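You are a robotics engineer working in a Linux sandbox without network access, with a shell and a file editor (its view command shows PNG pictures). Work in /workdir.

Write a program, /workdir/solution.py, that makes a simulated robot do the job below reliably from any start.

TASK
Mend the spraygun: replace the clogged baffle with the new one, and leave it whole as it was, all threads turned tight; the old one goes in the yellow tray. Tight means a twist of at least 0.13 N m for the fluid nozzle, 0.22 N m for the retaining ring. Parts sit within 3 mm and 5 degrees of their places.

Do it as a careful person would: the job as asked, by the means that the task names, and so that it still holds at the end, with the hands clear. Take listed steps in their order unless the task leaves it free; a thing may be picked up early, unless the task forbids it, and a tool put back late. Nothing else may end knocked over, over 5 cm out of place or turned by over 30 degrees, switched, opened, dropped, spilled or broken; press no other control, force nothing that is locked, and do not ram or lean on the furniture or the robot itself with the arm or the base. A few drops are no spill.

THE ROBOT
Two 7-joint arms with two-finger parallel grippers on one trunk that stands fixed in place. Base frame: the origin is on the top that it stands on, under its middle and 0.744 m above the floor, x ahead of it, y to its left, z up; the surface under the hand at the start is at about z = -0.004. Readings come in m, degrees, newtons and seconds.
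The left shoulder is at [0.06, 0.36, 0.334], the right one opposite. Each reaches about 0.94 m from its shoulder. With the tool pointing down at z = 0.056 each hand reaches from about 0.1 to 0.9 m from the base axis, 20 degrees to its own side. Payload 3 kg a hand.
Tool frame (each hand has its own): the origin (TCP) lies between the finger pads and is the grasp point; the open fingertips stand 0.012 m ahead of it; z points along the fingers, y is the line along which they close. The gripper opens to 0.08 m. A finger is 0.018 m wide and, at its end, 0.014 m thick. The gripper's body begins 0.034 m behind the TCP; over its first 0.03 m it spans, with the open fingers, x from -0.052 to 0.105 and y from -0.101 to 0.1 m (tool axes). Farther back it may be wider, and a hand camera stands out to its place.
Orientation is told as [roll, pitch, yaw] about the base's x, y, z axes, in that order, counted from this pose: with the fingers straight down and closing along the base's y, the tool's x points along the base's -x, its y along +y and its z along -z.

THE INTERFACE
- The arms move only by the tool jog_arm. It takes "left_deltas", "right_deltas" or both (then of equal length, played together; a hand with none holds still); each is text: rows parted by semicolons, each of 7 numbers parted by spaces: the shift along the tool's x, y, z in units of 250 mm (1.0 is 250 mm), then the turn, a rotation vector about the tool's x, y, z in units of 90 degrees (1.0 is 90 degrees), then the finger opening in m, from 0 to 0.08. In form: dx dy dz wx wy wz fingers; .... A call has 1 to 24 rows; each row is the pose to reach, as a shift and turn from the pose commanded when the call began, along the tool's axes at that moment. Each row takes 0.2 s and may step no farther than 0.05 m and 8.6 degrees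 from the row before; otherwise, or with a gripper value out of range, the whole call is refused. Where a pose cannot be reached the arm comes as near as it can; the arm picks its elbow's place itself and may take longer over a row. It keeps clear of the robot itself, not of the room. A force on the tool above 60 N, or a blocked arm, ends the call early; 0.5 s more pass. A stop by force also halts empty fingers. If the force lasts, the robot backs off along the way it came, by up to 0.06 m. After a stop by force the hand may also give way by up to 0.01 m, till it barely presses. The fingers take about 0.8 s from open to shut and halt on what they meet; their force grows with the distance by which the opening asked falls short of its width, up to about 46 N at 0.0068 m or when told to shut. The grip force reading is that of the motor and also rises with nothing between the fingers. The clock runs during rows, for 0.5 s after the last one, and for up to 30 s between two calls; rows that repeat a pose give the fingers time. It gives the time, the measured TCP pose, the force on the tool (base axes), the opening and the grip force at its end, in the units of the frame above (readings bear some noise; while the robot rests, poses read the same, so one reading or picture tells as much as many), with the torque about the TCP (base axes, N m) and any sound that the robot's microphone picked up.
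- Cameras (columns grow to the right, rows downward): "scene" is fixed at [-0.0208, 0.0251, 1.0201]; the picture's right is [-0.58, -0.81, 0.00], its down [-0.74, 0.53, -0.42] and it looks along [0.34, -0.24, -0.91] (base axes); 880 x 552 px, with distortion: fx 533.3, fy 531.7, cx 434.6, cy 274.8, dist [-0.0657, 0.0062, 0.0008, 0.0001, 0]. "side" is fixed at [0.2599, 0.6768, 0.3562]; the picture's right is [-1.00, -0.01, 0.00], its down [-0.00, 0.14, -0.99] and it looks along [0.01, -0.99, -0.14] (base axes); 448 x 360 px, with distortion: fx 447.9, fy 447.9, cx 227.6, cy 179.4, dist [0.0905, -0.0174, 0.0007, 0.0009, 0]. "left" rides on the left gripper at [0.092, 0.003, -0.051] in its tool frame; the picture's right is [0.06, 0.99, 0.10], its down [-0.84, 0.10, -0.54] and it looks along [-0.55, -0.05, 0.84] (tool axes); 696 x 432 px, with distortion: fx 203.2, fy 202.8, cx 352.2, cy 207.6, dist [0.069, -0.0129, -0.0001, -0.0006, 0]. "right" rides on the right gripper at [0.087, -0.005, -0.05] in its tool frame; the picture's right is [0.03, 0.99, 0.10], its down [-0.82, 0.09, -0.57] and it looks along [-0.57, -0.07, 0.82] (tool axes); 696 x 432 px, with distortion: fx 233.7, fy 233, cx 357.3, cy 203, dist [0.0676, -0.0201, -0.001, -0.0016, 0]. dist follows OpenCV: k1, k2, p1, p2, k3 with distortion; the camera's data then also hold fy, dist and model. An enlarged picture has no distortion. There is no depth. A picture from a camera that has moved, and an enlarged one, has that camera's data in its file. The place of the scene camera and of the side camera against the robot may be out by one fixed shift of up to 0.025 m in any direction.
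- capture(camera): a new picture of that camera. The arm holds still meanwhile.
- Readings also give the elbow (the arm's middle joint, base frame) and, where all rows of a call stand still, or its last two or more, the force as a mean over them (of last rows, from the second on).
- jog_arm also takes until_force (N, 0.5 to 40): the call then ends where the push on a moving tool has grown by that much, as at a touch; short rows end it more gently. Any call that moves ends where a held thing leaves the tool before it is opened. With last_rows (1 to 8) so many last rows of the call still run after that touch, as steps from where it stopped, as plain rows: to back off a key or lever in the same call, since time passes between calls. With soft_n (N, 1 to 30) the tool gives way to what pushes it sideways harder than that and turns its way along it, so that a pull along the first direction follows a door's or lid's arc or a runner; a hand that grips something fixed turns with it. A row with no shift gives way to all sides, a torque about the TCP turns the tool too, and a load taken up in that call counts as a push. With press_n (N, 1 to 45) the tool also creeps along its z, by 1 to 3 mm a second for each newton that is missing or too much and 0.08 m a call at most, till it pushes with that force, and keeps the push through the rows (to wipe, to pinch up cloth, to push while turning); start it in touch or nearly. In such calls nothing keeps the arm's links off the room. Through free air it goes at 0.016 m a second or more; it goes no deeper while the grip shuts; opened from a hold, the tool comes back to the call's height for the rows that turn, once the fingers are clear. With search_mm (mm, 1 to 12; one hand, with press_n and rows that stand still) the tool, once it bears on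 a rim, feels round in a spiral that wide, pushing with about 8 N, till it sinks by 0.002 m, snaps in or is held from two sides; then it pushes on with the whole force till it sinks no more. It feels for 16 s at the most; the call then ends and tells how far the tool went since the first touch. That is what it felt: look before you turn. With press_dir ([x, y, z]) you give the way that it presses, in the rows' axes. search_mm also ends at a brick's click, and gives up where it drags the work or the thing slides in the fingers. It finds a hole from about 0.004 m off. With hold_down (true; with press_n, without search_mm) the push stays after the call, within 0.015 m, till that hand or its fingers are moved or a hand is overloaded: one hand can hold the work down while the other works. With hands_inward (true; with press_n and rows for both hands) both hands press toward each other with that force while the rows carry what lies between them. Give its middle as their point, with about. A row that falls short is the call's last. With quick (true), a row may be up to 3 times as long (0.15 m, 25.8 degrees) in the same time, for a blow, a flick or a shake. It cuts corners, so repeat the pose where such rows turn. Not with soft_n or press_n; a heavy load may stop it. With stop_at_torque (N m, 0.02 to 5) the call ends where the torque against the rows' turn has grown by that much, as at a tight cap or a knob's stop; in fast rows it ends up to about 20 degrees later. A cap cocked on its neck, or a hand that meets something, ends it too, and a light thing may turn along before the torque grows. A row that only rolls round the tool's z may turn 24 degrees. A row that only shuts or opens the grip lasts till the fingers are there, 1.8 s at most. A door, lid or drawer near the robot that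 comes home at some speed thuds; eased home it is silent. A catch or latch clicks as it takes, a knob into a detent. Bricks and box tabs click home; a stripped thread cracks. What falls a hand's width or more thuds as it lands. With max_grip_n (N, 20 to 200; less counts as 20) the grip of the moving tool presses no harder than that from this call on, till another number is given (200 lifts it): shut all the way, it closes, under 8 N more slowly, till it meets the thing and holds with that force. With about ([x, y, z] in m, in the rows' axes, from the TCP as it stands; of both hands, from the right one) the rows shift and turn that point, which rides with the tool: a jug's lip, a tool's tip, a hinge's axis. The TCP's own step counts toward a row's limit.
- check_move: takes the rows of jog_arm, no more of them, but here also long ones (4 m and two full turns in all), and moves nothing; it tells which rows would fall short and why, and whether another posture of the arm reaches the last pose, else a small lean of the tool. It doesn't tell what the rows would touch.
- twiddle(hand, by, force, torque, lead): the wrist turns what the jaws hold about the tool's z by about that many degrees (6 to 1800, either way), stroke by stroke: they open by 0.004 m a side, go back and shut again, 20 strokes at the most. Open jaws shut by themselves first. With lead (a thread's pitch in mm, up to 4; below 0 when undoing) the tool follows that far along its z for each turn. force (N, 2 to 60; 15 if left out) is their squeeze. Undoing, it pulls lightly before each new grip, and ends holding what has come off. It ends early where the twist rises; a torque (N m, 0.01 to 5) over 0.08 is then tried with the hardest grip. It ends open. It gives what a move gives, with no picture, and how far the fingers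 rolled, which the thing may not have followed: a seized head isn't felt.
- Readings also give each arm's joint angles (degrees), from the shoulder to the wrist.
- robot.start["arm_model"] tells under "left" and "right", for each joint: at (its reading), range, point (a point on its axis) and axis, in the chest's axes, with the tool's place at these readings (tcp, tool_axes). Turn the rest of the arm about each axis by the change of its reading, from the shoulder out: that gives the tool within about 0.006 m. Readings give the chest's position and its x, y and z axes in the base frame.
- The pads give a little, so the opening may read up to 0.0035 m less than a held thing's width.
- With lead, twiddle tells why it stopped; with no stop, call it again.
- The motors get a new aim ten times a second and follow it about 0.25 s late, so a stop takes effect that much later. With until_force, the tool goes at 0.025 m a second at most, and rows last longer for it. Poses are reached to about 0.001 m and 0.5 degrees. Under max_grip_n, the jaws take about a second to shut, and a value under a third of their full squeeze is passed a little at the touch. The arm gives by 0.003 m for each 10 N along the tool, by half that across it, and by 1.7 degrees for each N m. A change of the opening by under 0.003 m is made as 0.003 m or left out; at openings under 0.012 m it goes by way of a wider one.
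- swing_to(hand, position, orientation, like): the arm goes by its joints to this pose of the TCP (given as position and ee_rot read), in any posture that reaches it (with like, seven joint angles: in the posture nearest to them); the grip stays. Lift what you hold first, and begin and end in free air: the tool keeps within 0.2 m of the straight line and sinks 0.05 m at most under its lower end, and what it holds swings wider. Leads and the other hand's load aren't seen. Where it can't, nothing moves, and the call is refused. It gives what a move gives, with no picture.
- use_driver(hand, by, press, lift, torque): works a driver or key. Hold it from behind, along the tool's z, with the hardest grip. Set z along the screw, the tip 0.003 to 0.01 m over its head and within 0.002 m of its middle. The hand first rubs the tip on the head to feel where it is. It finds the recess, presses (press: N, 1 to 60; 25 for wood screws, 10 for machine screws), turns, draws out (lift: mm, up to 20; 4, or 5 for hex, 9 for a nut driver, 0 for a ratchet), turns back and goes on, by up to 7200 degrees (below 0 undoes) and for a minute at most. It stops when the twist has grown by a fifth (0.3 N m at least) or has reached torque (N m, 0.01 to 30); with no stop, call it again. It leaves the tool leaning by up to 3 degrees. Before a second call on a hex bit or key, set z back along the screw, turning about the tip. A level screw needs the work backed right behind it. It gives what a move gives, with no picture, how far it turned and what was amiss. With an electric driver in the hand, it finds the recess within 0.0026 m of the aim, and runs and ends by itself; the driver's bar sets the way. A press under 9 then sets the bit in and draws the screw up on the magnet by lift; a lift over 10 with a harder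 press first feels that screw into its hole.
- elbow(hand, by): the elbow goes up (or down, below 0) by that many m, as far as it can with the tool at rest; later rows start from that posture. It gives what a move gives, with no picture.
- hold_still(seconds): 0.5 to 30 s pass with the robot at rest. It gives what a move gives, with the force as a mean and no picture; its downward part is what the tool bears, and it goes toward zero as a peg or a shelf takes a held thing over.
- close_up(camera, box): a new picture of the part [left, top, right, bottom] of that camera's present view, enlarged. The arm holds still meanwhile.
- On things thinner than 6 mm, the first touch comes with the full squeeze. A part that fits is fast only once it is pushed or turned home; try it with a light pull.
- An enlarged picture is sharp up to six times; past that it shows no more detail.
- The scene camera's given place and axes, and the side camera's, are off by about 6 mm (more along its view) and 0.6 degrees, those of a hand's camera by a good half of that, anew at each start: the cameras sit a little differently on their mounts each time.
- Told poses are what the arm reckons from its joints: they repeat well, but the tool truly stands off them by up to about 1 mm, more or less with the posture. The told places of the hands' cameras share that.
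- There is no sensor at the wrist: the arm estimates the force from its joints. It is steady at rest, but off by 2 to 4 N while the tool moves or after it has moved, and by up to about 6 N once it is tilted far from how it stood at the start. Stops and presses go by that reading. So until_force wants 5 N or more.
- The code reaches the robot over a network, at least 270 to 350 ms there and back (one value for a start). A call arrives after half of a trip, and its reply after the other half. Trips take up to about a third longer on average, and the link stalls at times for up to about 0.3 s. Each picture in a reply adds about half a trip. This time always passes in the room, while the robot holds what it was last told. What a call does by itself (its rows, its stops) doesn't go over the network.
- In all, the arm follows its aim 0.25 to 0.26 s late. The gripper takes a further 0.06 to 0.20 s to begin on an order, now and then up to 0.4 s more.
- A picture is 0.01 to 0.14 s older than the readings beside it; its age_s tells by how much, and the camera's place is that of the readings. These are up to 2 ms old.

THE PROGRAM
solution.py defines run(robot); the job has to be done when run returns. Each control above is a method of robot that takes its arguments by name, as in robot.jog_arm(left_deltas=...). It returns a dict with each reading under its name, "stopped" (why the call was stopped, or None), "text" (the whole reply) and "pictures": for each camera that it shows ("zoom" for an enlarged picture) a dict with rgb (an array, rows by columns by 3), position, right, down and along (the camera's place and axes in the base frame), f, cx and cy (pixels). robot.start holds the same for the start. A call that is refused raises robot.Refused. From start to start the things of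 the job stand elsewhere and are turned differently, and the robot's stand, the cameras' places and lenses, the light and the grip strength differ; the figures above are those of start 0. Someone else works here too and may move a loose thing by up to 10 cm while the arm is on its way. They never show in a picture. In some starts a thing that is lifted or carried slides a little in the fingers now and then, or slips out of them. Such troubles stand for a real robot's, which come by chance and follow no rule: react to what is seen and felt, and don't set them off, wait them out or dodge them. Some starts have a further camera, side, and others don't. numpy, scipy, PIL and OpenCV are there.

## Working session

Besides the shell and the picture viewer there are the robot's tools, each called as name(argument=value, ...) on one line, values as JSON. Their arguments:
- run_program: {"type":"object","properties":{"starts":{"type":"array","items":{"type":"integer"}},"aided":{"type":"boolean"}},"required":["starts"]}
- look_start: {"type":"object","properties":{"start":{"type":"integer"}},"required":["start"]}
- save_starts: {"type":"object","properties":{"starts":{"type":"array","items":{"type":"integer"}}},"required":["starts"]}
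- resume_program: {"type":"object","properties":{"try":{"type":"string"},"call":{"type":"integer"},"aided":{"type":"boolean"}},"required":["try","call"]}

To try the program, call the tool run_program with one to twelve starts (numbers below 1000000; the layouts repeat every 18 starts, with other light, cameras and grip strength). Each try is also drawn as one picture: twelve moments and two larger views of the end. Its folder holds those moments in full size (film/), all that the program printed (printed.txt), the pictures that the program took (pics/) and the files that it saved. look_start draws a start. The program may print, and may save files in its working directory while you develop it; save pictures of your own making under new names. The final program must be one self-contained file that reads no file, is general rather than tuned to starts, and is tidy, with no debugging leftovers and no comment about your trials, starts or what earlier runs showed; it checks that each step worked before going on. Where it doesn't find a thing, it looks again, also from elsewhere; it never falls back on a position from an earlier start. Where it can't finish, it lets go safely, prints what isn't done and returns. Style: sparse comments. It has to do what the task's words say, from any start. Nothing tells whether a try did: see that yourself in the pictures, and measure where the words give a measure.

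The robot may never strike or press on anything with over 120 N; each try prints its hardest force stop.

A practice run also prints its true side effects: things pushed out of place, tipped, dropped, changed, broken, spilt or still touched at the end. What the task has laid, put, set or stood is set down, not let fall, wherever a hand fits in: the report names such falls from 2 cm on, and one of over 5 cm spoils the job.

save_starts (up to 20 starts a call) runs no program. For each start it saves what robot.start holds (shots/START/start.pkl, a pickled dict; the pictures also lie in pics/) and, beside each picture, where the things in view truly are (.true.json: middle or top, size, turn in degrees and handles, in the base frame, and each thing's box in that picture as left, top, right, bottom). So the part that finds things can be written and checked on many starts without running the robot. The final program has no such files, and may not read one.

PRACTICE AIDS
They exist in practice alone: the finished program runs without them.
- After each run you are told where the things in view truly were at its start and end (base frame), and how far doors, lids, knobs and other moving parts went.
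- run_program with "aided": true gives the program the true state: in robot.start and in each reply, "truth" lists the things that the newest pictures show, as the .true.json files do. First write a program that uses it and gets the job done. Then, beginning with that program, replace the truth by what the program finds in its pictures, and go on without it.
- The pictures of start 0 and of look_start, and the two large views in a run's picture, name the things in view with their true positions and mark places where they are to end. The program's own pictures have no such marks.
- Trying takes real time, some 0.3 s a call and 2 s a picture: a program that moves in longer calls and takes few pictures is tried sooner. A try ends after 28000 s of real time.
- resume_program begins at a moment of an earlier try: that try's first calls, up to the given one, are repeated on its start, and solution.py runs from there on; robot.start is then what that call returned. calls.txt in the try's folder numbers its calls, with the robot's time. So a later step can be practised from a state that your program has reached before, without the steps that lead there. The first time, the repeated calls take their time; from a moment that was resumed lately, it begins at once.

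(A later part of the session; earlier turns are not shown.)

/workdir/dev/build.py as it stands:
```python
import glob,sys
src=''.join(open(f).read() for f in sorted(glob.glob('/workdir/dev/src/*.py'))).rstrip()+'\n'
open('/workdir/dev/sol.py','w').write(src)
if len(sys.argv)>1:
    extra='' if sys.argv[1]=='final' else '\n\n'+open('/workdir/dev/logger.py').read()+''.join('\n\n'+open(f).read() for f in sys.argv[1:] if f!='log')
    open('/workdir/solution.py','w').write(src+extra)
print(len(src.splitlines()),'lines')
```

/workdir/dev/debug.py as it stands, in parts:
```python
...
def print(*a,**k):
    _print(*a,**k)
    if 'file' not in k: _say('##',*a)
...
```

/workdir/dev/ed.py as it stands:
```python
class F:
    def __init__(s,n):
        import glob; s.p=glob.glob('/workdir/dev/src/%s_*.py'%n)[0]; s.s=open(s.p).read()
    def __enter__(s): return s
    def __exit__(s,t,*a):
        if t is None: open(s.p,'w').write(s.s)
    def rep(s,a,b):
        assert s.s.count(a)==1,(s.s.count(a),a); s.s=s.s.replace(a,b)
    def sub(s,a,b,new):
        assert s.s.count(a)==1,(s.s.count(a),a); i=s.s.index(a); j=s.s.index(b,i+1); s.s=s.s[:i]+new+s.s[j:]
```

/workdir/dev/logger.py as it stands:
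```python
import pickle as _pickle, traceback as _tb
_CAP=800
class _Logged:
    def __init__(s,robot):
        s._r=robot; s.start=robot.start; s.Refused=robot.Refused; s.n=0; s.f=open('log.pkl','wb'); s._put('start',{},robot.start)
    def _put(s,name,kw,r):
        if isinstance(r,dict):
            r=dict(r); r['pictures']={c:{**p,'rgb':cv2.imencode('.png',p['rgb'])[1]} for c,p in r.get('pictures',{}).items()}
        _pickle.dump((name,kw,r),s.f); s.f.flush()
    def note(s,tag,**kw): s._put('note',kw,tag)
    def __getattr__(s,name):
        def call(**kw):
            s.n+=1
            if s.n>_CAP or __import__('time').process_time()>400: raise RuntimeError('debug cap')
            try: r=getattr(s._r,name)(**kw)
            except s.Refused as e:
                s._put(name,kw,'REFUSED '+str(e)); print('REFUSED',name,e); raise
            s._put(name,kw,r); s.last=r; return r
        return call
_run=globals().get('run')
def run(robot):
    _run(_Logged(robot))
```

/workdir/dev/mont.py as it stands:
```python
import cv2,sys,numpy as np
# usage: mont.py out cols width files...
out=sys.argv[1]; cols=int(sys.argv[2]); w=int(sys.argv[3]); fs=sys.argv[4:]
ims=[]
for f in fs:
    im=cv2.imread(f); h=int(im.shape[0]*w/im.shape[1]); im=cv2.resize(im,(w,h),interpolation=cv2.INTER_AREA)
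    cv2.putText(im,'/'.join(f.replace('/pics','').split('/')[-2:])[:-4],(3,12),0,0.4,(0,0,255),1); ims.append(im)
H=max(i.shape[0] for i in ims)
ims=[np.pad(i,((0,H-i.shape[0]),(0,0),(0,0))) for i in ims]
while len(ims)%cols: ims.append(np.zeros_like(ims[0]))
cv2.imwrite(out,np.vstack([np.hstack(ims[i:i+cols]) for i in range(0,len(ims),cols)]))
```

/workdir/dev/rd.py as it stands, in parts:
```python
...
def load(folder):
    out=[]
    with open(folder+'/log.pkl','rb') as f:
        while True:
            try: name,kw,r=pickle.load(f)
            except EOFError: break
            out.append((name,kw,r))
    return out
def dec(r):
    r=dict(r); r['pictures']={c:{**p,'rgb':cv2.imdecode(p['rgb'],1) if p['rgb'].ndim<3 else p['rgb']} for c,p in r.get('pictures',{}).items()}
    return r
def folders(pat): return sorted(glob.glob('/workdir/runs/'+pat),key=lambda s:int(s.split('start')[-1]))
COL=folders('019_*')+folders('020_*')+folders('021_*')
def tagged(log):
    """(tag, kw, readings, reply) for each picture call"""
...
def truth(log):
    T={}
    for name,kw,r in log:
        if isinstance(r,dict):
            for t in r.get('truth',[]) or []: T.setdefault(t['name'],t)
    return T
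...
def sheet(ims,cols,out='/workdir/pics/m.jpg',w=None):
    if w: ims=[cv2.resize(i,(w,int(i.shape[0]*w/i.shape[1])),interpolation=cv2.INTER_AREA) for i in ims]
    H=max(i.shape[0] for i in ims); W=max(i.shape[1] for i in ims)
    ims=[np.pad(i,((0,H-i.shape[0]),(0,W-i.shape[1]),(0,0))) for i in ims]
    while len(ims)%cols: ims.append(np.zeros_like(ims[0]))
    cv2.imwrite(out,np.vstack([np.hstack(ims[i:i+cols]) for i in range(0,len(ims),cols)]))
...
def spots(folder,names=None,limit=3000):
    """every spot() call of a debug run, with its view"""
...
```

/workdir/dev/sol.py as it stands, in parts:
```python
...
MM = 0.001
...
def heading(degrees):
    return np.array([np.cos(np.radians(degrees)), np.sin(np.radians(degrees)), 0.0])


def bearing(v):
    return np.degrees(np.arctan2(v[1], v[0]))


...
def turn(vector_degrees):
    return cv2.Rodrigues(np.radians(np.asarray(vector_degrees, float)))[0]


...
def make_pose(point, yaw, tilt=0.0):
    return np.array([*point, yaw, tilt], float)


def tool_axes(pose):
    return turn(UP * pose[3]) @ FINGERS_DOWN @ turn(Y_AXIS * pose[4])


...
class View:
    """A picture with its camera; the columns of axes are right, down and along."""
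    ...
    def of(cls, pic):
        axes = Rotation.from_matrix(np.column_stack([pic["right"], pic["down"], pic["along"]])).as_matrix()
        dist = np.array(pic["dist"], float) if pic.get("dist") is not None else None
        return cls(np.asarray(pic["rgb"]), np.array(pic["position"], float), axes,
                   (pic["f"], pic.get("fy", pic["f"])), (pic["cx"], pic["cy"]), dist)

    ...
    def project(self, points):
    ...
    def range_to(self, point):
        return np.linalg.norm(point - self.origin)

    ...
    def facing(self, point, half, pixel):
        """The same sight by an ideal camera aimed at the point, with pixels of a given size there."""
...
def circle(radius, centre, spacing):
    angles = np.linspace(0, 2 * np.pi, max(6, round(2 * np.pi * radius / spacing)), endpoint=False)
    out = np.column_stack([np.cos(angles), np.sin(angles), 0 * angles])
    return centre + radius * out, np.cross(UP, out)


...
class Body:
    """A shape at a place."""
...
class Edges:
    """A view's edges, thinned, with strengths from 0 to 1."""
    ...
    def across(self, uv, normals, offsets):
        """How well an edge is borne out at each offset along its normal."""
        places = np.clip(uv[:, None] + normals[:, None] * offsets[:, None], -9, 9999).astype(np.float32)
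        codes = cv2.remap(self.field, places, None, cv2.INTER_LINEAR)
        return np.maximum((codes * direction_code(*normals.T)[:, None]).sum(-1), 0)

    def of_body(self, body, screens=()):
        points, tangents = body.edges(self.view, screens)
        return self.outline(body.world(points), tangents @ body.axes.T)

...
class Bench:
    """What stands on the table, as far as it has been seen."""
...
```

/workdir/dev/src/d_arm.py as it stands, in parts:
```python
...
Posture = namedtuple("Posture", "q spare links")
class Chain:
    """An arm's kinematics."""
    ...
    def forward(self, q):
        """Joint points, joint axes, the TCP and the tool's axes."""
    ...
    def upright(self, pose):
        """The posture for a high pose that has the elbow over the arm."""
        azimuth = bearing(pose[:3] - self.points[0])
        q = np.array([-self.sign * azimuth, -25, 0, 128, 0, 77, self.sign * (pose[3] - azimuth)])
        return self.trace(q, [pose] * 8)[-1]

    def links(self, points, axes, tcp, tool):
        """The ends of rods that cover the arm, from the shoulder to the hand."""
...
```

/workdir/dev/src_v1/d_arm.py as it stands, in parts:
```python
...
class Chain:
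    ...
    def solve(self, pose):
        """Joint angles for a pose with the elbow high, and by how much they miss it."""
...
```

```bash
cd /workdir && ls runs | tail -30; cat runs/026_start5/debug.txt | cut -c1-200 | head -70; ls runs/026_start5/fit
```

```text
021_start47
021_start48
021_start49
021_start50
021_start51
021_start52
021_start53
022_start39
023_start39
024_start36
024_start38
024_start39
025_start39
026_start0
026_start1
026_start10
026_start11
026_start12
026_start2
026_start4
026_start5
026_start6
026_start7
026_start8
026_start9
027_start0
027_start13
027_start8
028_start0
029_start0
[15] sight_head head sup 0.51 o [296.5 -72.  141.6] d [-15.4 -15.4  -2.2] lean 0.0 yaw 92.3 s 1.000 rng 0.66 n 72 t 1.9
[16] align_scene head sup 0.59 o [297.2 -73.  141.5] d [ 0.7 -0.9 -0.1] lean 0.0 yaw 92.6 s 1.000 rng 0.85 n 1 t 0.2
[24] sight_head head sup 0.61 o [297.1 -80.8 137.2] d [-0.7 -9.3 -6.6] lean 0.0 yaw 93.4 s 1.000 rng 0.20 n 72 t 1.7
[27] sight_head head sup 0.59 o [297.2 -81.2 136.1] d [-4.5  2.2 -7.8] lean 0.0 yaw 93.1 s 1.000 rng 0.15 n 72 t 1.7
[30] sight_head head sup 0.61 o [297.  -80.  136.1] d [-2.2 -4.6 -7.7] lean 0.0 yaw 92.9 s 1.000 rng 0.15 n 72 t 1.7
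[33] sight_head head sup 0.62 o [296.  -80.7 136. ] d [ 5.  -1.7 -7.9] lean 0.0 yaw 93.6 s 1.000 rng 0.15 n 72 t 1.7
[33] measure_head left 2 (array([296.6, -80.8, 134.1]), np.float64(93.1), np.float64(1.015)) [-1.1  3.   2.7  0.4 -0.2 -0. ] t 7.8
[40] sight_head head sup 0.57 o [296.9 -81.4 137.7] d [ 1.5 -8.4 -6.2] lean 0.0 yaw 93.3 s 1.000 rng 0.20 n 72 t 1.9
[43] sight_head head sup 0.60 o [296.1 -81.2 136.2] d [ 4.1 -0.4 -7.7] lean 0.0 yaw 93.5 s 1.000 rng 0.15 n 72 t 1.7
[46] sight_head head sup 0.59 o [297.  -81.4 136.6] d [ 0.6  5.9 -7.3] lean 0.0 yaw 93.0 s 1.000 rng 0.14 n 72 t 1.8
[49] sight_head head sup 0.57 o [297.3 -80.5 136.6] d [-5.4 -0.3 -7.2] lean 0.0 yaw 93.3 s 1.000 rng 0.14 n 72 t 1.7
[49] measure_head right 2 (array([296.6, -80.9, 134.7]), np.float64(93.4), np.float64(1.015)) [-1.   6.6  7.8  0.4  0.4  0.1] t 8.0
[57] align_scene head sup 0.60 o [296.2 -71.1 134.9] d [-0.4  9.7  0.5] lean 0.0 yaw 92.8 s 1.015 rng 0.86 n 1 t 0.2
[60] find_tray True (array([ 274. , -318. ,    7.4]), 56) t 1.2
[61] sight_loose block sup 0.46 o [396.7  85.3   9.6] d [  0.7 -16.7  -0. ] lean 0.3 yaw 93.8 s 1.015 rng 0.75 n 12 t 0.2
[62] sight_loose block sup 0.78 o [393.5  91.5   9.6] d [  1.5 -22.5  -0. ] lean 0.6 yaw 93.1 s 1.015 rng 0.63 n 12 t 0.2
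[62] take_stock table -4.6 gun -86.7 [-8.5  2.3  0.   0.   0.   0. ] easel [(array([ 561.7, -170.6,   97.1]), -84)] t 26.0
[62] ## done: find the gun
[65] find_tray True (array([ 274. , -318. ,    7.4]), 56) t 1.3
[66] sight_loose baffle sup 0.13 o [ 327.  -289.6   11.9] d [29.  16.4 12.5] lean 90.0 yaw -46.3 s 1.015 rng 0.99 n 27 t 0.4
[67] sight_loose baffle sup 0.54 o [ 195.7 -312.4    7.8] d [-2.3  5.6 12.4] lean 88.8 yaw -29.6 s 1.015 rng 1.01 n 27 t 0.4
[72] sight_loose baffle sup 0.08 o [ 204.8 -335.1    8. ] d [  7.6 -17.7  12.6] lean 90.5 yaw -90.7 s 1.015 rng 0.21 n 27 t 0.4
[79] find_tray True (array([ 278. , -318. ,    7.4]), 56) t 1.2
[80] sight_loose baffle sup 0.58 o [ 389.  -225.4    8. ] d [ 5.  -3.4 12.6] lean 90.4 yaw -68.4 s 1.015 rng 1.00 n 27 t 0.4
[85] sight_loose baffle sup 0.14 o [ 400.9 -217.6    7.8] d [16.3  5.1 12.4] lean 89.0 yaw -69.2 s 1.015 rng 0.21 n 27 t 0.4
[92] find_tray True (array([ 272. , -322. ,    7.4]), 56) t 1.2
[93] sight_loose baffle sup 0.37 o [ 277.9 -162.3   17. ] d [ 15.9 -22.3  12.5] lean 89.7 yaw 175.7 s 1.015 rng 0.99 n 27 t 0.3
[94] sight_loose baffle sup 0.56 o [ 291.9 -199.6   17.1] d [-28.1   8.4  12.6] lean 90.5 yaw 144.8 s 1.015 rng 0.99 n 27 t 0.4
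[99] sight_loose baffle sup 0.12 o [ 316.4 -200.5   17.1] d [20.5 -4.3 12.6] lean 90.2 yaw -4.0 s 1.015 rng 0.21 n 27 t 0.4
[99] ## stopped: the new baffle was not found
[99] ## not done: find the new baffle; take the retaining ring off; take the air cap off; take the fluid nozzle out; put the clogged baffle in the tray; fit the new baffle; fit and tighten the fluid n
[102] cpu 38.227734136
0015_head_head.jpg
0016_head_scene.jpg
0024_head_head.jpg
0027_head_head.jpg
0030_head_head.jpg
0033_head_head.jpg
0040_head_head.jpg
0043_head_head.jpg
0046_head_head.jpg
0049_head_head.jpg
0057_head_scene.jpg
0061_block_loose.jpg
0062_block_loose.jpg
0066_baffle_loose.jpg
0067_baffle_loose.jpg
0072_baffle_loose.jpg
0080_baffle_loose.jpg
0085_baffle_loose.jpg
0093_baffle_loose.jpg
0094_baffle_loose.jpg
0099_baffle_loose.jpg
```

```bash
cd /workdir && python3 dev/build.py && cat > /tmp/a.py <<'E'
import sys; sys.path.insert(0,'/workdir/dev')
from rd import *; import sol
log=load('/workdir/runs/026_start5'); T=truth(log); c=np.array(T['baffle']['centre']); print(T['baffle'])
ims=[]
caps=[t for t in tagged(log) if 'box' not in t[3]]
print(len(caps))
for tag,tk,rd,kw,r in caps[-9:]:
    if kw['camera']=='scene' and ims: continue
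    v=sol.View.of(dec(r)['pictures'][kw['camera']]); uv=v.project(c).astype(int)
    im=np.pad(v.rgb,((60,60),(60,60),(0,0)))[uv[1]:uv[1]+120,uv[0]:uv[0]+120][...,::-1]
    im=cv2.resize(im,(360,360),interpolation=cv2.INTER_CUBIC); cv2.circle(im,(180,180),30,(0,0,255),1); ims.append(im)
sheet(ims,4)
E
python3 /tmp/a.py
```

```text
1984 lines
{'name': 'baffle', 'centre': [0.257, -0.075, 0.0], 'size': [0.025, 0.025, 0.01], 'yaw': 80.0, 'tilt': 0, 'foot_top_z': [-0.005, 0.005]}
24
```

View /workdir/pics/m.jpg

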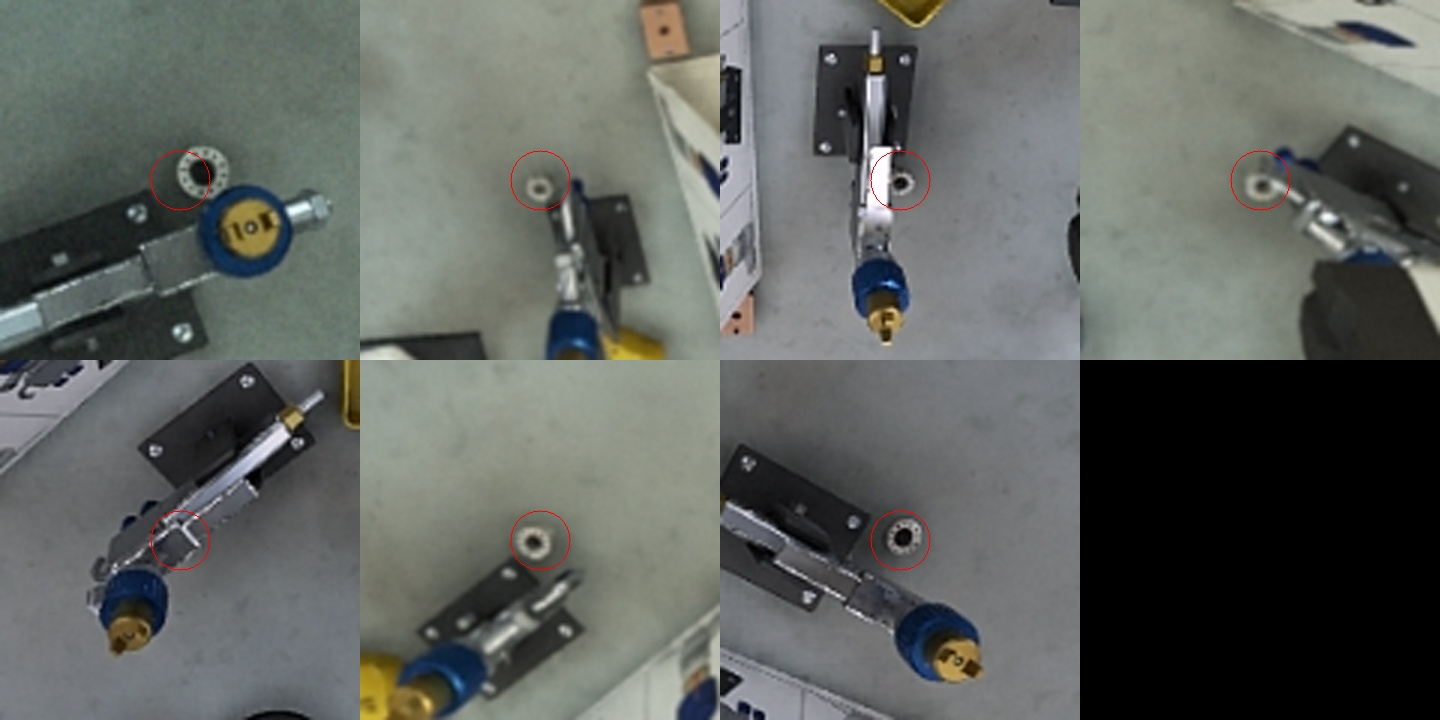

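```bash
cd /workdir && python3 dev/mont.py pics/m.jpg 4 300 runs/026_start5/fit/0067* runs/026_start5/fit/0080* runs/026_start5/fit/0093* runs/026_start5/fit/0094*; cat dev/t_survey.py
```

```text
import sys,time; sys.path.insert(0,'/workdir/dev')
from rd import *; from sol import *
np.set_printoptions(precision=2,suppress=True,linewidth=220)
G=grid(np.arange(.1,.45,.01),np.arange(-.3,.3,.01),[0.])[None]
def setup(f):
    log=load(f); T=truth(log); tg=tagged(log)
    tz=T['baffle']['foot_top_z'][0]; s=(T['retaining ring']['foot_top_z'][1]-tz)/.154
    views=[]
    for tag,tk,rd,kw,r in tg[:3]:
        v=View.of(dec(r)['pictures'][kw['camera']]); v.grey=np.median(v.sample(G)[0][v.shows(G[0])],0); a=kw['camera']!='scene' and Arm(FakeRobot(log),kw['camera'],rd)
        if a: v=v.without([q.carried(a.point,a.axes) for q in finger_solids(.08)+[Solid.between((-0.02, -0.1, -0.1), (0.02, 0.1, -0.036))]])
        views.append(v)
    B=Bench()
    head=Body(B.head.shape,[*T['air cap']['centre'][:2],tz+.137*s],turn(UP*T['air cap']['yaw']),s)
    hp=B.head_places(views)
    sp=[p for h,p,i in hp if i==0 and level_gap(p,head.origin)<.06]
    if sp: views[0]=views[0].placed(views[0].origin+(head.origin-sp[0])*[1,1,0],views[0].axes)
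    B.table,B.scale=tz,s; B.head.body=head
    B.find_gun(head,views); B.find_easel(views)
    return B,views,T,log
if __name__=='__main__':
    ims=[]
    for f in [c for c in COL if len(sys.argv)<2 or c[-2:] in sys.argv]:
        B,views,T,log=setup(f)
        B.find_tins(views[1:])
        print(f[-2:],[(round(float(h),2),B.gun.local(p)[:2].round()*B.scale/1000) for h,p in B.dbg[:4]])
```

View /workdir/pics/m.jpg

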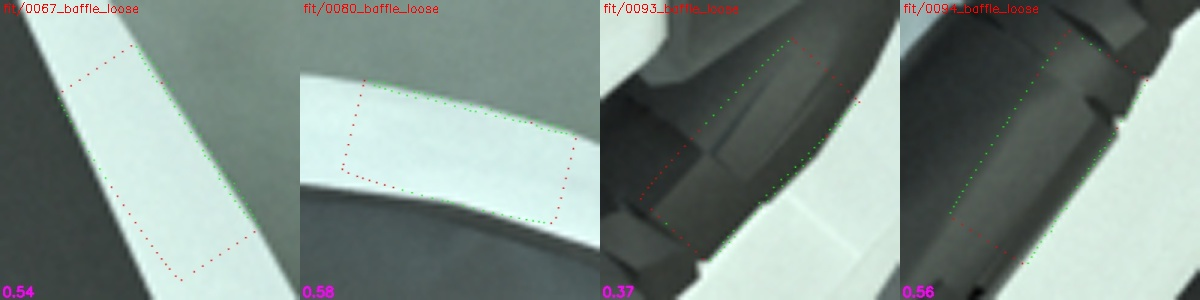

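```bash
cd /workdir && cat dev/checks.py | head -30; cat runs/026_start10/debug.txt | cut -c1-220 | sed -n 8,40p; cat > /tmp/a.py <<'E'
import sys; sys.path.insert(0,'/workdir/dev')
from rd import *
np.set_printoptions(precision=1,suppress=True,linewidth=200)
Q=[]
for f in folders('026_*')+folders('025_*')+folders('02[7-9]_*')+COL:
    try: log=load(f)
    except Exception as e: continue
    for n,kw,r in log:
        if isinstance(r,dict) and n in('jog_arm','swing_to','twiddle'):
            for s in('left','right'):
                if s+'_joint angles' in r: Q.append(r[s+'_joint angles'])
Q=np.array(Q); print(np.sort(Q,0)[:3],np.sort(Q,0)[-3:],sep='\n'); print(np.array(log[0][2]['arm_model']['left']['range']).T)
E
python3 /tmp/a.py
```

```text
import sys; sys.path.insert(0,'dev')
import pickle,re,collections,numpy as np, sol
from scipy.spatial.transform import Rotation
np.set_printoptions(precision=0,suppress=True,linewidth=220)
folder=sys.argv[1]; want=eval(sys.argv[2])
f=open(folder+'/log.pkl','rb'); n=-1; rd={}
while n<max(want):
    try: name,kw,r=pickle.load(f)
    except EOFError: break
    if name=='note': continue
    n+=1
    if name=='check_move' and n in want:
        k=list(kw)[0]; s=k.split('_')[0]
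        P=np.array(rd[s+'_position']); R=Rotation.from_euler('xyz',rd[s+'_ee_rot'],degrees=True).as_matrix()@sol.FINGERS_DOWN
        out=[]
        for row in ['0 0 0 0 0 0 0']+kw[k].split(';'):
            v=np.array(row.split(),float); A=R@sol.turn(v[3:6]*90)
            out.append('(%d %d %d|%d %d)'%(*((P+R@v[:3]*.25)*1000),sol.wrap(sol.bearing(A[:,1])-90),np.degrees(np.arctan2(A[2,0],-A[2,2]))))
        print(n,s[0],' '.join(out),re.sub(r'.*?\(','',r['text'],1)[:95])
    elif n in want and name in('jog_arm','swing_to','twiddle','elbow'):
        s='left' if 'left_deltas' in kw or kw.get('hand')=='left' else 'right'
        print(n,name,s,*((r[s+'_position'],r[s+'_ee_rot'],r[s+'_joint angles'],r['stopped'] or '') if isinstance(r,dict) else (r,)))
    if isinstance(r,dict): rd.update(r)
[32] measure_head right 2 (array([ 78.5, -92. , 134.8]), np.float64(85.1), np.float64(1.046)) [ 1.6  2.1 -3.   0.1  0.4  0.4] t 8.0
[41] align_scene head sup 0.57 o [ 90.7 -72.4 140.8] d [12.3 19.6  5.9] lean 0.0 yaw 85.1 s 1.046 rng 1.01 n 1 t 0.2
[44] find_tray True (array([186. , 132. ,   3.6]), 120) t 1.3
[45] sight_loose block sup 0.45 o [ -38.7 -240.8    6.2] d [  3.3 -18.8  -0. ] lean 0.6 yaw 85.6 s 1.046 rng 0.98 n 12 t 0.2
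[46] sight_loose block sup 0.21 o [ -45.9 -244.8    6.2] d [  8.1 -16.8   0. ] lean 0.0 yaw 85.6 s 1.046 rng 1.16 n 12 t 0.2
[47] sight_loose block sup 0.30 o [ -45.8 -244.9    6.2] d [-13.8 -22.9  -0. ] lean 0.4 yaw 85.2 s 1.046 rng 0.73 n 12 t 0.2
[48] sight_loose block sup 0.28 o [ 48.  -66.3   6.2] d [-2.  -0.3 -0. ] lean 0.1 yaw 122.1 s 1.046 rng 1.16 n 12 t 0.2
[48] take_stock table -8.4 gun 85.1 [-12.1  13.    0.    0.    0.    0. ] easel [(array([-254. ,  162. ,   87.9]), 91)] t 17.5
[48] ## done: find the gun
[51] find_tray True (array([186. , 132. ,   3.6]), 120) t 1.3
[52] sight_loose baffle sup 0.69 o [179.8 -78.5  -8.5] d [-2.2  1.5 -0. ] lean 0.2 yaw 23.9 s 1.046 rng 0.70 n 27 t 0.5
[58] sight_loose baffle sup 0.77 o [178.  -76.9  -8.4] d [-1.8  1.6  0. ] lean 0.9 yaw -5.6 s 1.046 rng 0.15 n 27 t 0.4
[58] ## done: find the new baffle
[61] sight_on_gun ring sup 0.63 o [ 78.9 -92.1 126.4] d [ 0.4 -0.1 -1.1] lean 0.3 yaw 82.9 s 1.046 rng 0.20 n 9 t 0.5
[61] ## no way was found to take the retaining ring; trying again
[62] sight_on_gun ring sup 0.63 o [ 78.8 -92.  126.4] d [ 0.4 -0.1 -1.2] lean 0.3 yaw 82.9 s 1.046 rng 0.20 n 9 t 0.5
[62] ## no way was found to take the retaining ring; trying again
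[63] sight_on_gun ring sup 0.63 o [ 78.8 -92.  126.4] d [ 0.4 -0.1 -1.2] lean 0.3 yaw 82.9 s 1.046 rng 0.20 n 9 t 0.5
[63] ## no way was found to take the retaining ring; trying again
[64] sight_on_gun ring sup 0.64 o [ 78.8 -92.  126.3] d [ 0.4 -0.1 -1.2] lean 0.3 yaw 82.9 s 1.046 rng 0.20 n 9 t 0.5
[64] ## no way was found to take the retaining ring; trying again
[65] sight_on_gun ring sup 0.64 o [ 78.8 -92.  126.4] d [ 0.4 -0.1 -1.2] lean 0.3 yaw 82.9 s 1.046 rng 0.20 n 9 t 0.5
[65] ## no way was found to take the retaining ring; trying again
[66] sight_on_gun ring sup 0.64 o [ 78.8 -92.  126.4] d [ 0.4 -0.1 -1.2] lean 0.3 yaw 82.9 s 1.046 rng 0.20 n 9 t 0.4
[66] ## no way was found to take the retaining ring; trying again
[67] sight_on_gun ring sup 0.63 o [ 78.8 -92.  126.4] d [ 0.4 -0.1 -1.2] lean 0.3 yaw 82.9 s 1.046 rng 0.20 n 9 t 0.5
[67] ## no way was found to take the retaining ring; trying again
[68] sight_on_gun ring sup 0.63 o [ 78.8 -92.  126.4] d [ 0.4 -0.1 -1.2] lean 0.3 yaw 82.9 s 1.046 rng 0.20 n 9 t 0.5
[68] ## no way was found to take the retaining ring; trying again
[69] sight_on_gun ring sup 0.64 o [ 78.8 -92.  126.4] d [ 0.4 -0.1 -1.2] lean 0.3 yaw 82.9 s 1.046 rng 0.20 n 9 t 0.4
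[69] ## no way was found to take the retaining ring; trying again
[70] sight_on_gun ring sup 0.63 o [ 78.8 -92.  126.4] d [ 0.4 -0.1 -1.2] lean 0.3 yaw 82.8 s 1.046 rng 0.20 n 9 t 0.4
[70] ## stopped: the retaining ring could not be brought to its place
[[ -92.2  -96.1  -55.2   61.  -101.   -14.1 -208.6]
 [ -92.2  -78.8  -55.    61.  -101.   -14.1 -206.8]
 [ -92.   -68.3  -53.6   61.5  -99.9  -13.9 -205.8]]
[[ 97.3  67.2 140.9 173.5  64.8 105.4 118.6]
 [ 99.6  67.5 140.9 173.7  65.8 105.4 118.7]
 [100.5  67.5 141.7 173.8  65.8 105.5 118.8]]
[[-164.  -99. -164.    6. -164.  -33. -209.]
 [ 164.   99.  164.  174.  164.  179.  119.]]
```

```bash
cd /workdir/dev && cp -r src src_v3 && python3 - <<'E'
from ed import F
with F('d') as f:
    f.sub('    def trace(self, q, poses):','    def upright(self','''    @staticmethod
    def error(pose, state):
        return np.r_[pose[:3] - state[2], 0.2 * cv2.Rodrigues(tool_axes(pose) @ state[3].T)[0].ravel()]

    def step(self, q, state, error):
        points, axes, tcp, _ = state
        jacobian = np.radians(np.vstack([np.cross(axes, tcp - points).T, 0.2 * axes.T]))
        goal, free = q, np.ones(7, bool)
        while True:
            part = jacobian * free
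            wanted = goal + part.T @ np.linalg.solve(part @ part.T + 1e-8 * np.eye(6), error - jacobian @ (goal - q))
            goal = np.clip(wanted, *self.limits.T)
            if np.all(goal == wanted):
                return q + (goal - q) / max(1, np.abs(goal - q).max() / 25)
            free &= goal == wanted

    def trace(self, q, poses):
        """Follows poses with the least turning of the joints, as the robot does."""
        postures, state = [], self.forward(q)
        for pose in poses:
            error = self.error(pose, state)
            for _ in range(4):
                q = self.step(q, state, error)
                state = self.forward(q)
                error = self.error(pose, state)
                if np.linalg.norm(error) < 0.002:
                    break
            spare = min((q - self.limits[:, 0]).min(), (self.limits[:, 1] - q).min(), (q[3] - self.STRETCHED) / 4)
            postures.append(Posture(q, spare - (np.linalg.norm(error) / 0.002) ** 2, self.links(*state)))
        return postures

''')
    f.rep('return self.trace(q, [pose] * 8)[-1]','return self.trace(q, [pose] * 3)[-1]')
E
python3 build.py; cat > /tmp/a.py <<'E'
import sys; sys.path.insert(0,'/workdir/dev')
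from rd import *; from sol import *
np.set_printoptions(precision=1,suppress=True,linewidth=200)
E=[]
for f in folders('026_*')+folders('025_*')+folders('02[7-9]_*')+COL:
    try: log=load(f)
    except Exception as e: continue
    st=log[0][2]; rd=dict(st)
    if 'arm_model' not in st: continue
    ch={k:Chain(st['arm_model'][k],np.array(st['chest position']),g) for k,g in(('left',1),('right',-1))}
    for n,kw,r in log[1:]:
        if not isinstance(r,dict): continue
        if n=='jog_arm' and not r['stopped']:
            for s in('left','right'):
                if s+'_deltas' not in kw: continue
                q=np.array(rd[s+'_joint angles']); p,A=ch[s].forward(q)[2:]
                R=np.array([[float(v) for v in x.split()] for x in kw[s+'_deltas'].split(';')])
                P=[]
                for x in R:
                    B=A@turn(x[3:6]*90); P.append(make_pose(p+A@x[:3]*.25,bearing(B[:,1])-90,np.degrees(np.arctan2(B[2,0],-B[2,2]))))
                if abs(B[2,1])>.02: continue
                T=ch[s].trace(q,P); e=T[-1].q-r[s+'_joint angles']; E.append(np.abs(e).max())
                if min(t.spare for t in T)<1: print(f[-11:],s,np.array(r[s+'_joint angles']),e,'%.1f'%T[-1].spare,'miss %.1f'%(1000*np.linalg.norm(P[-1][:3]-r[s+'_position'])))
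        rd.update(r)
print(np.percentile(E,[50,90,99,100]))
E
python3 /tmp/a.py | tail -30
```

```text
2002 lines
026_start10 right [ 58.7 -52.5  34.8 173.7  32.3  57.7 -68.7] [ 2.8  1.1 -3.1  0.3 -2.8 -1.1  2.3] -0.0 miss 1.3
026_start10 right [  56.1  -53.5   36.6  173.5   34.1   58.8 -169.9] [ 4.7  2.3 -5.6  0.5 -5.3 -2.5  3.9] -0.0 miss 0.7
/029_start0 left [  31.8  -96.1   55.4  173.8   55.9   99.2 -143. ] [-2.2 -2.4  0.8 -0.2  1.2  2.7 -2. ] 0.4 miss 0.6
021_start46 right [  52.9  -53.    42.1  173.5   39.4   57.8 -163.4] [-0.5 -0.4  0.8 -0.   0.5  0.5 -0.4] 0.5 miss 0.3
[ 0.4  1.7  5.8 18.5]
```

```bash
cd /workdir/dev && cat > /tmp/a.py <<'E'
import sys; sys.path.insert(0,'/workdir/dev')
from rd import *; from sol import *
B=Bench(); P=dict(ring=B.ring,cap=B.cap,nozzle=B.nozzle,baffle=B.new,block=B.block,head=B.head)
D=np.array([heading(a)[:2] for a in range(0,180,30)])
import collections; out=collections.defaultdict(list)
for f in folders('026_*')+folders('025_*'):
    for s in spots(f):
        if s['who'] not in('sight_loose','sight_head'): continue
        p=P[s['name']]; b=Body(p.shape,*s['body']); v=s['view']
        pixel = max(b.reach / 120, 0.2 * MM, v.range_to(b.middle) / 1800)
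        e=Edges(v.facing(b.middle,1.25*b.reach,pixel)); uv,n=e.of_body(b)
        if len(uv)<20: continue
        bo=e.across(uv,n,np.linspace(-1,1,5)).max(1); sh=(n@D.T)**4
        w=((bo@sh)/(sh.sum(0)+1e-6)).min()
        if s['support']>.3: out[s['name'],v.range_to(b.middle)>.3,b.lean>45].append((round(bo.mean(),2),round(w/bo.mean(),2)))
for k,v in sorted(out.items()): print(k[0],'far' if k[1] else 'near','side' if k[2] else '',len(v),[(float('%.2f'%a),float('%.2f'%b)) for a,b in sorted(v,key=lambda t:t[1])[:6]])
E
python3 /tmp/a.py
```

```text
baffle near  93 [(0.62, 0.79), (0.62, 0.82), (0.62, 0.83), (0.68, 0.86), (0.63, 0.91), (0.65, 0.92)]
baffle far  13 [(0.69, 0.92), (0.67, 0.93), (0.75, 0.93), (0.68, 0.94), (0.77, 0.94), (0.69, 0.94)]
baffle far side 4 [(0.54, 0.0), (0.58, 0.02), (0.49, 0.13), (0.57, 0.23)]
block near  7 [(0.46, 0.92), (0.76, 0.95), (0.77, 0.96), (0.75, 0.96), (0.76, 0.97), (0.76, 0.98)]
block far  15 [(0.35, 0.47), (0.45, 0.8), (0.47, 0.87), (0.72, 0.9), (0.75, 0.94), (0.74, 0.94)]
cap near  14 [(0.63, 0.92), (0.71, 0.92), (0.72, 0.94), (0.63, 0.95), (0.68, 0.95), (0.67, 0.96)]
cap near side 3 [(0.65, 0.9), (0.72, 0.97), (0.58, 0.98)]
cap far side 2 [(0.35, 0.71), (0.6, 0.94)]
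head near  97 [(0.59, 0.88), (0.54, 0.89), (0.57, 0.89), (0.64, 0.89), (0.6, 0.89), (0.6, 0.89)]
head far  13 [(0.51, 0.89), (0.56, 0.91), (0.58, 0.93), (0.6, 0.94), (0.59, 0.94), (0.53, 0.95)]
nozzle near  11 [(0.6, 0.92), (0.59, 0.93), (0.56, 0.93), (0.54, 0.95), (0.51, 0.95), (0.55, 0.95)]
ring near  15 [(0.59, 0.92), (0.63, 0.93), (0.6, 0.94), (0.6, 0.94), (0.6, 0.94), (0.5, 0.94)]
```

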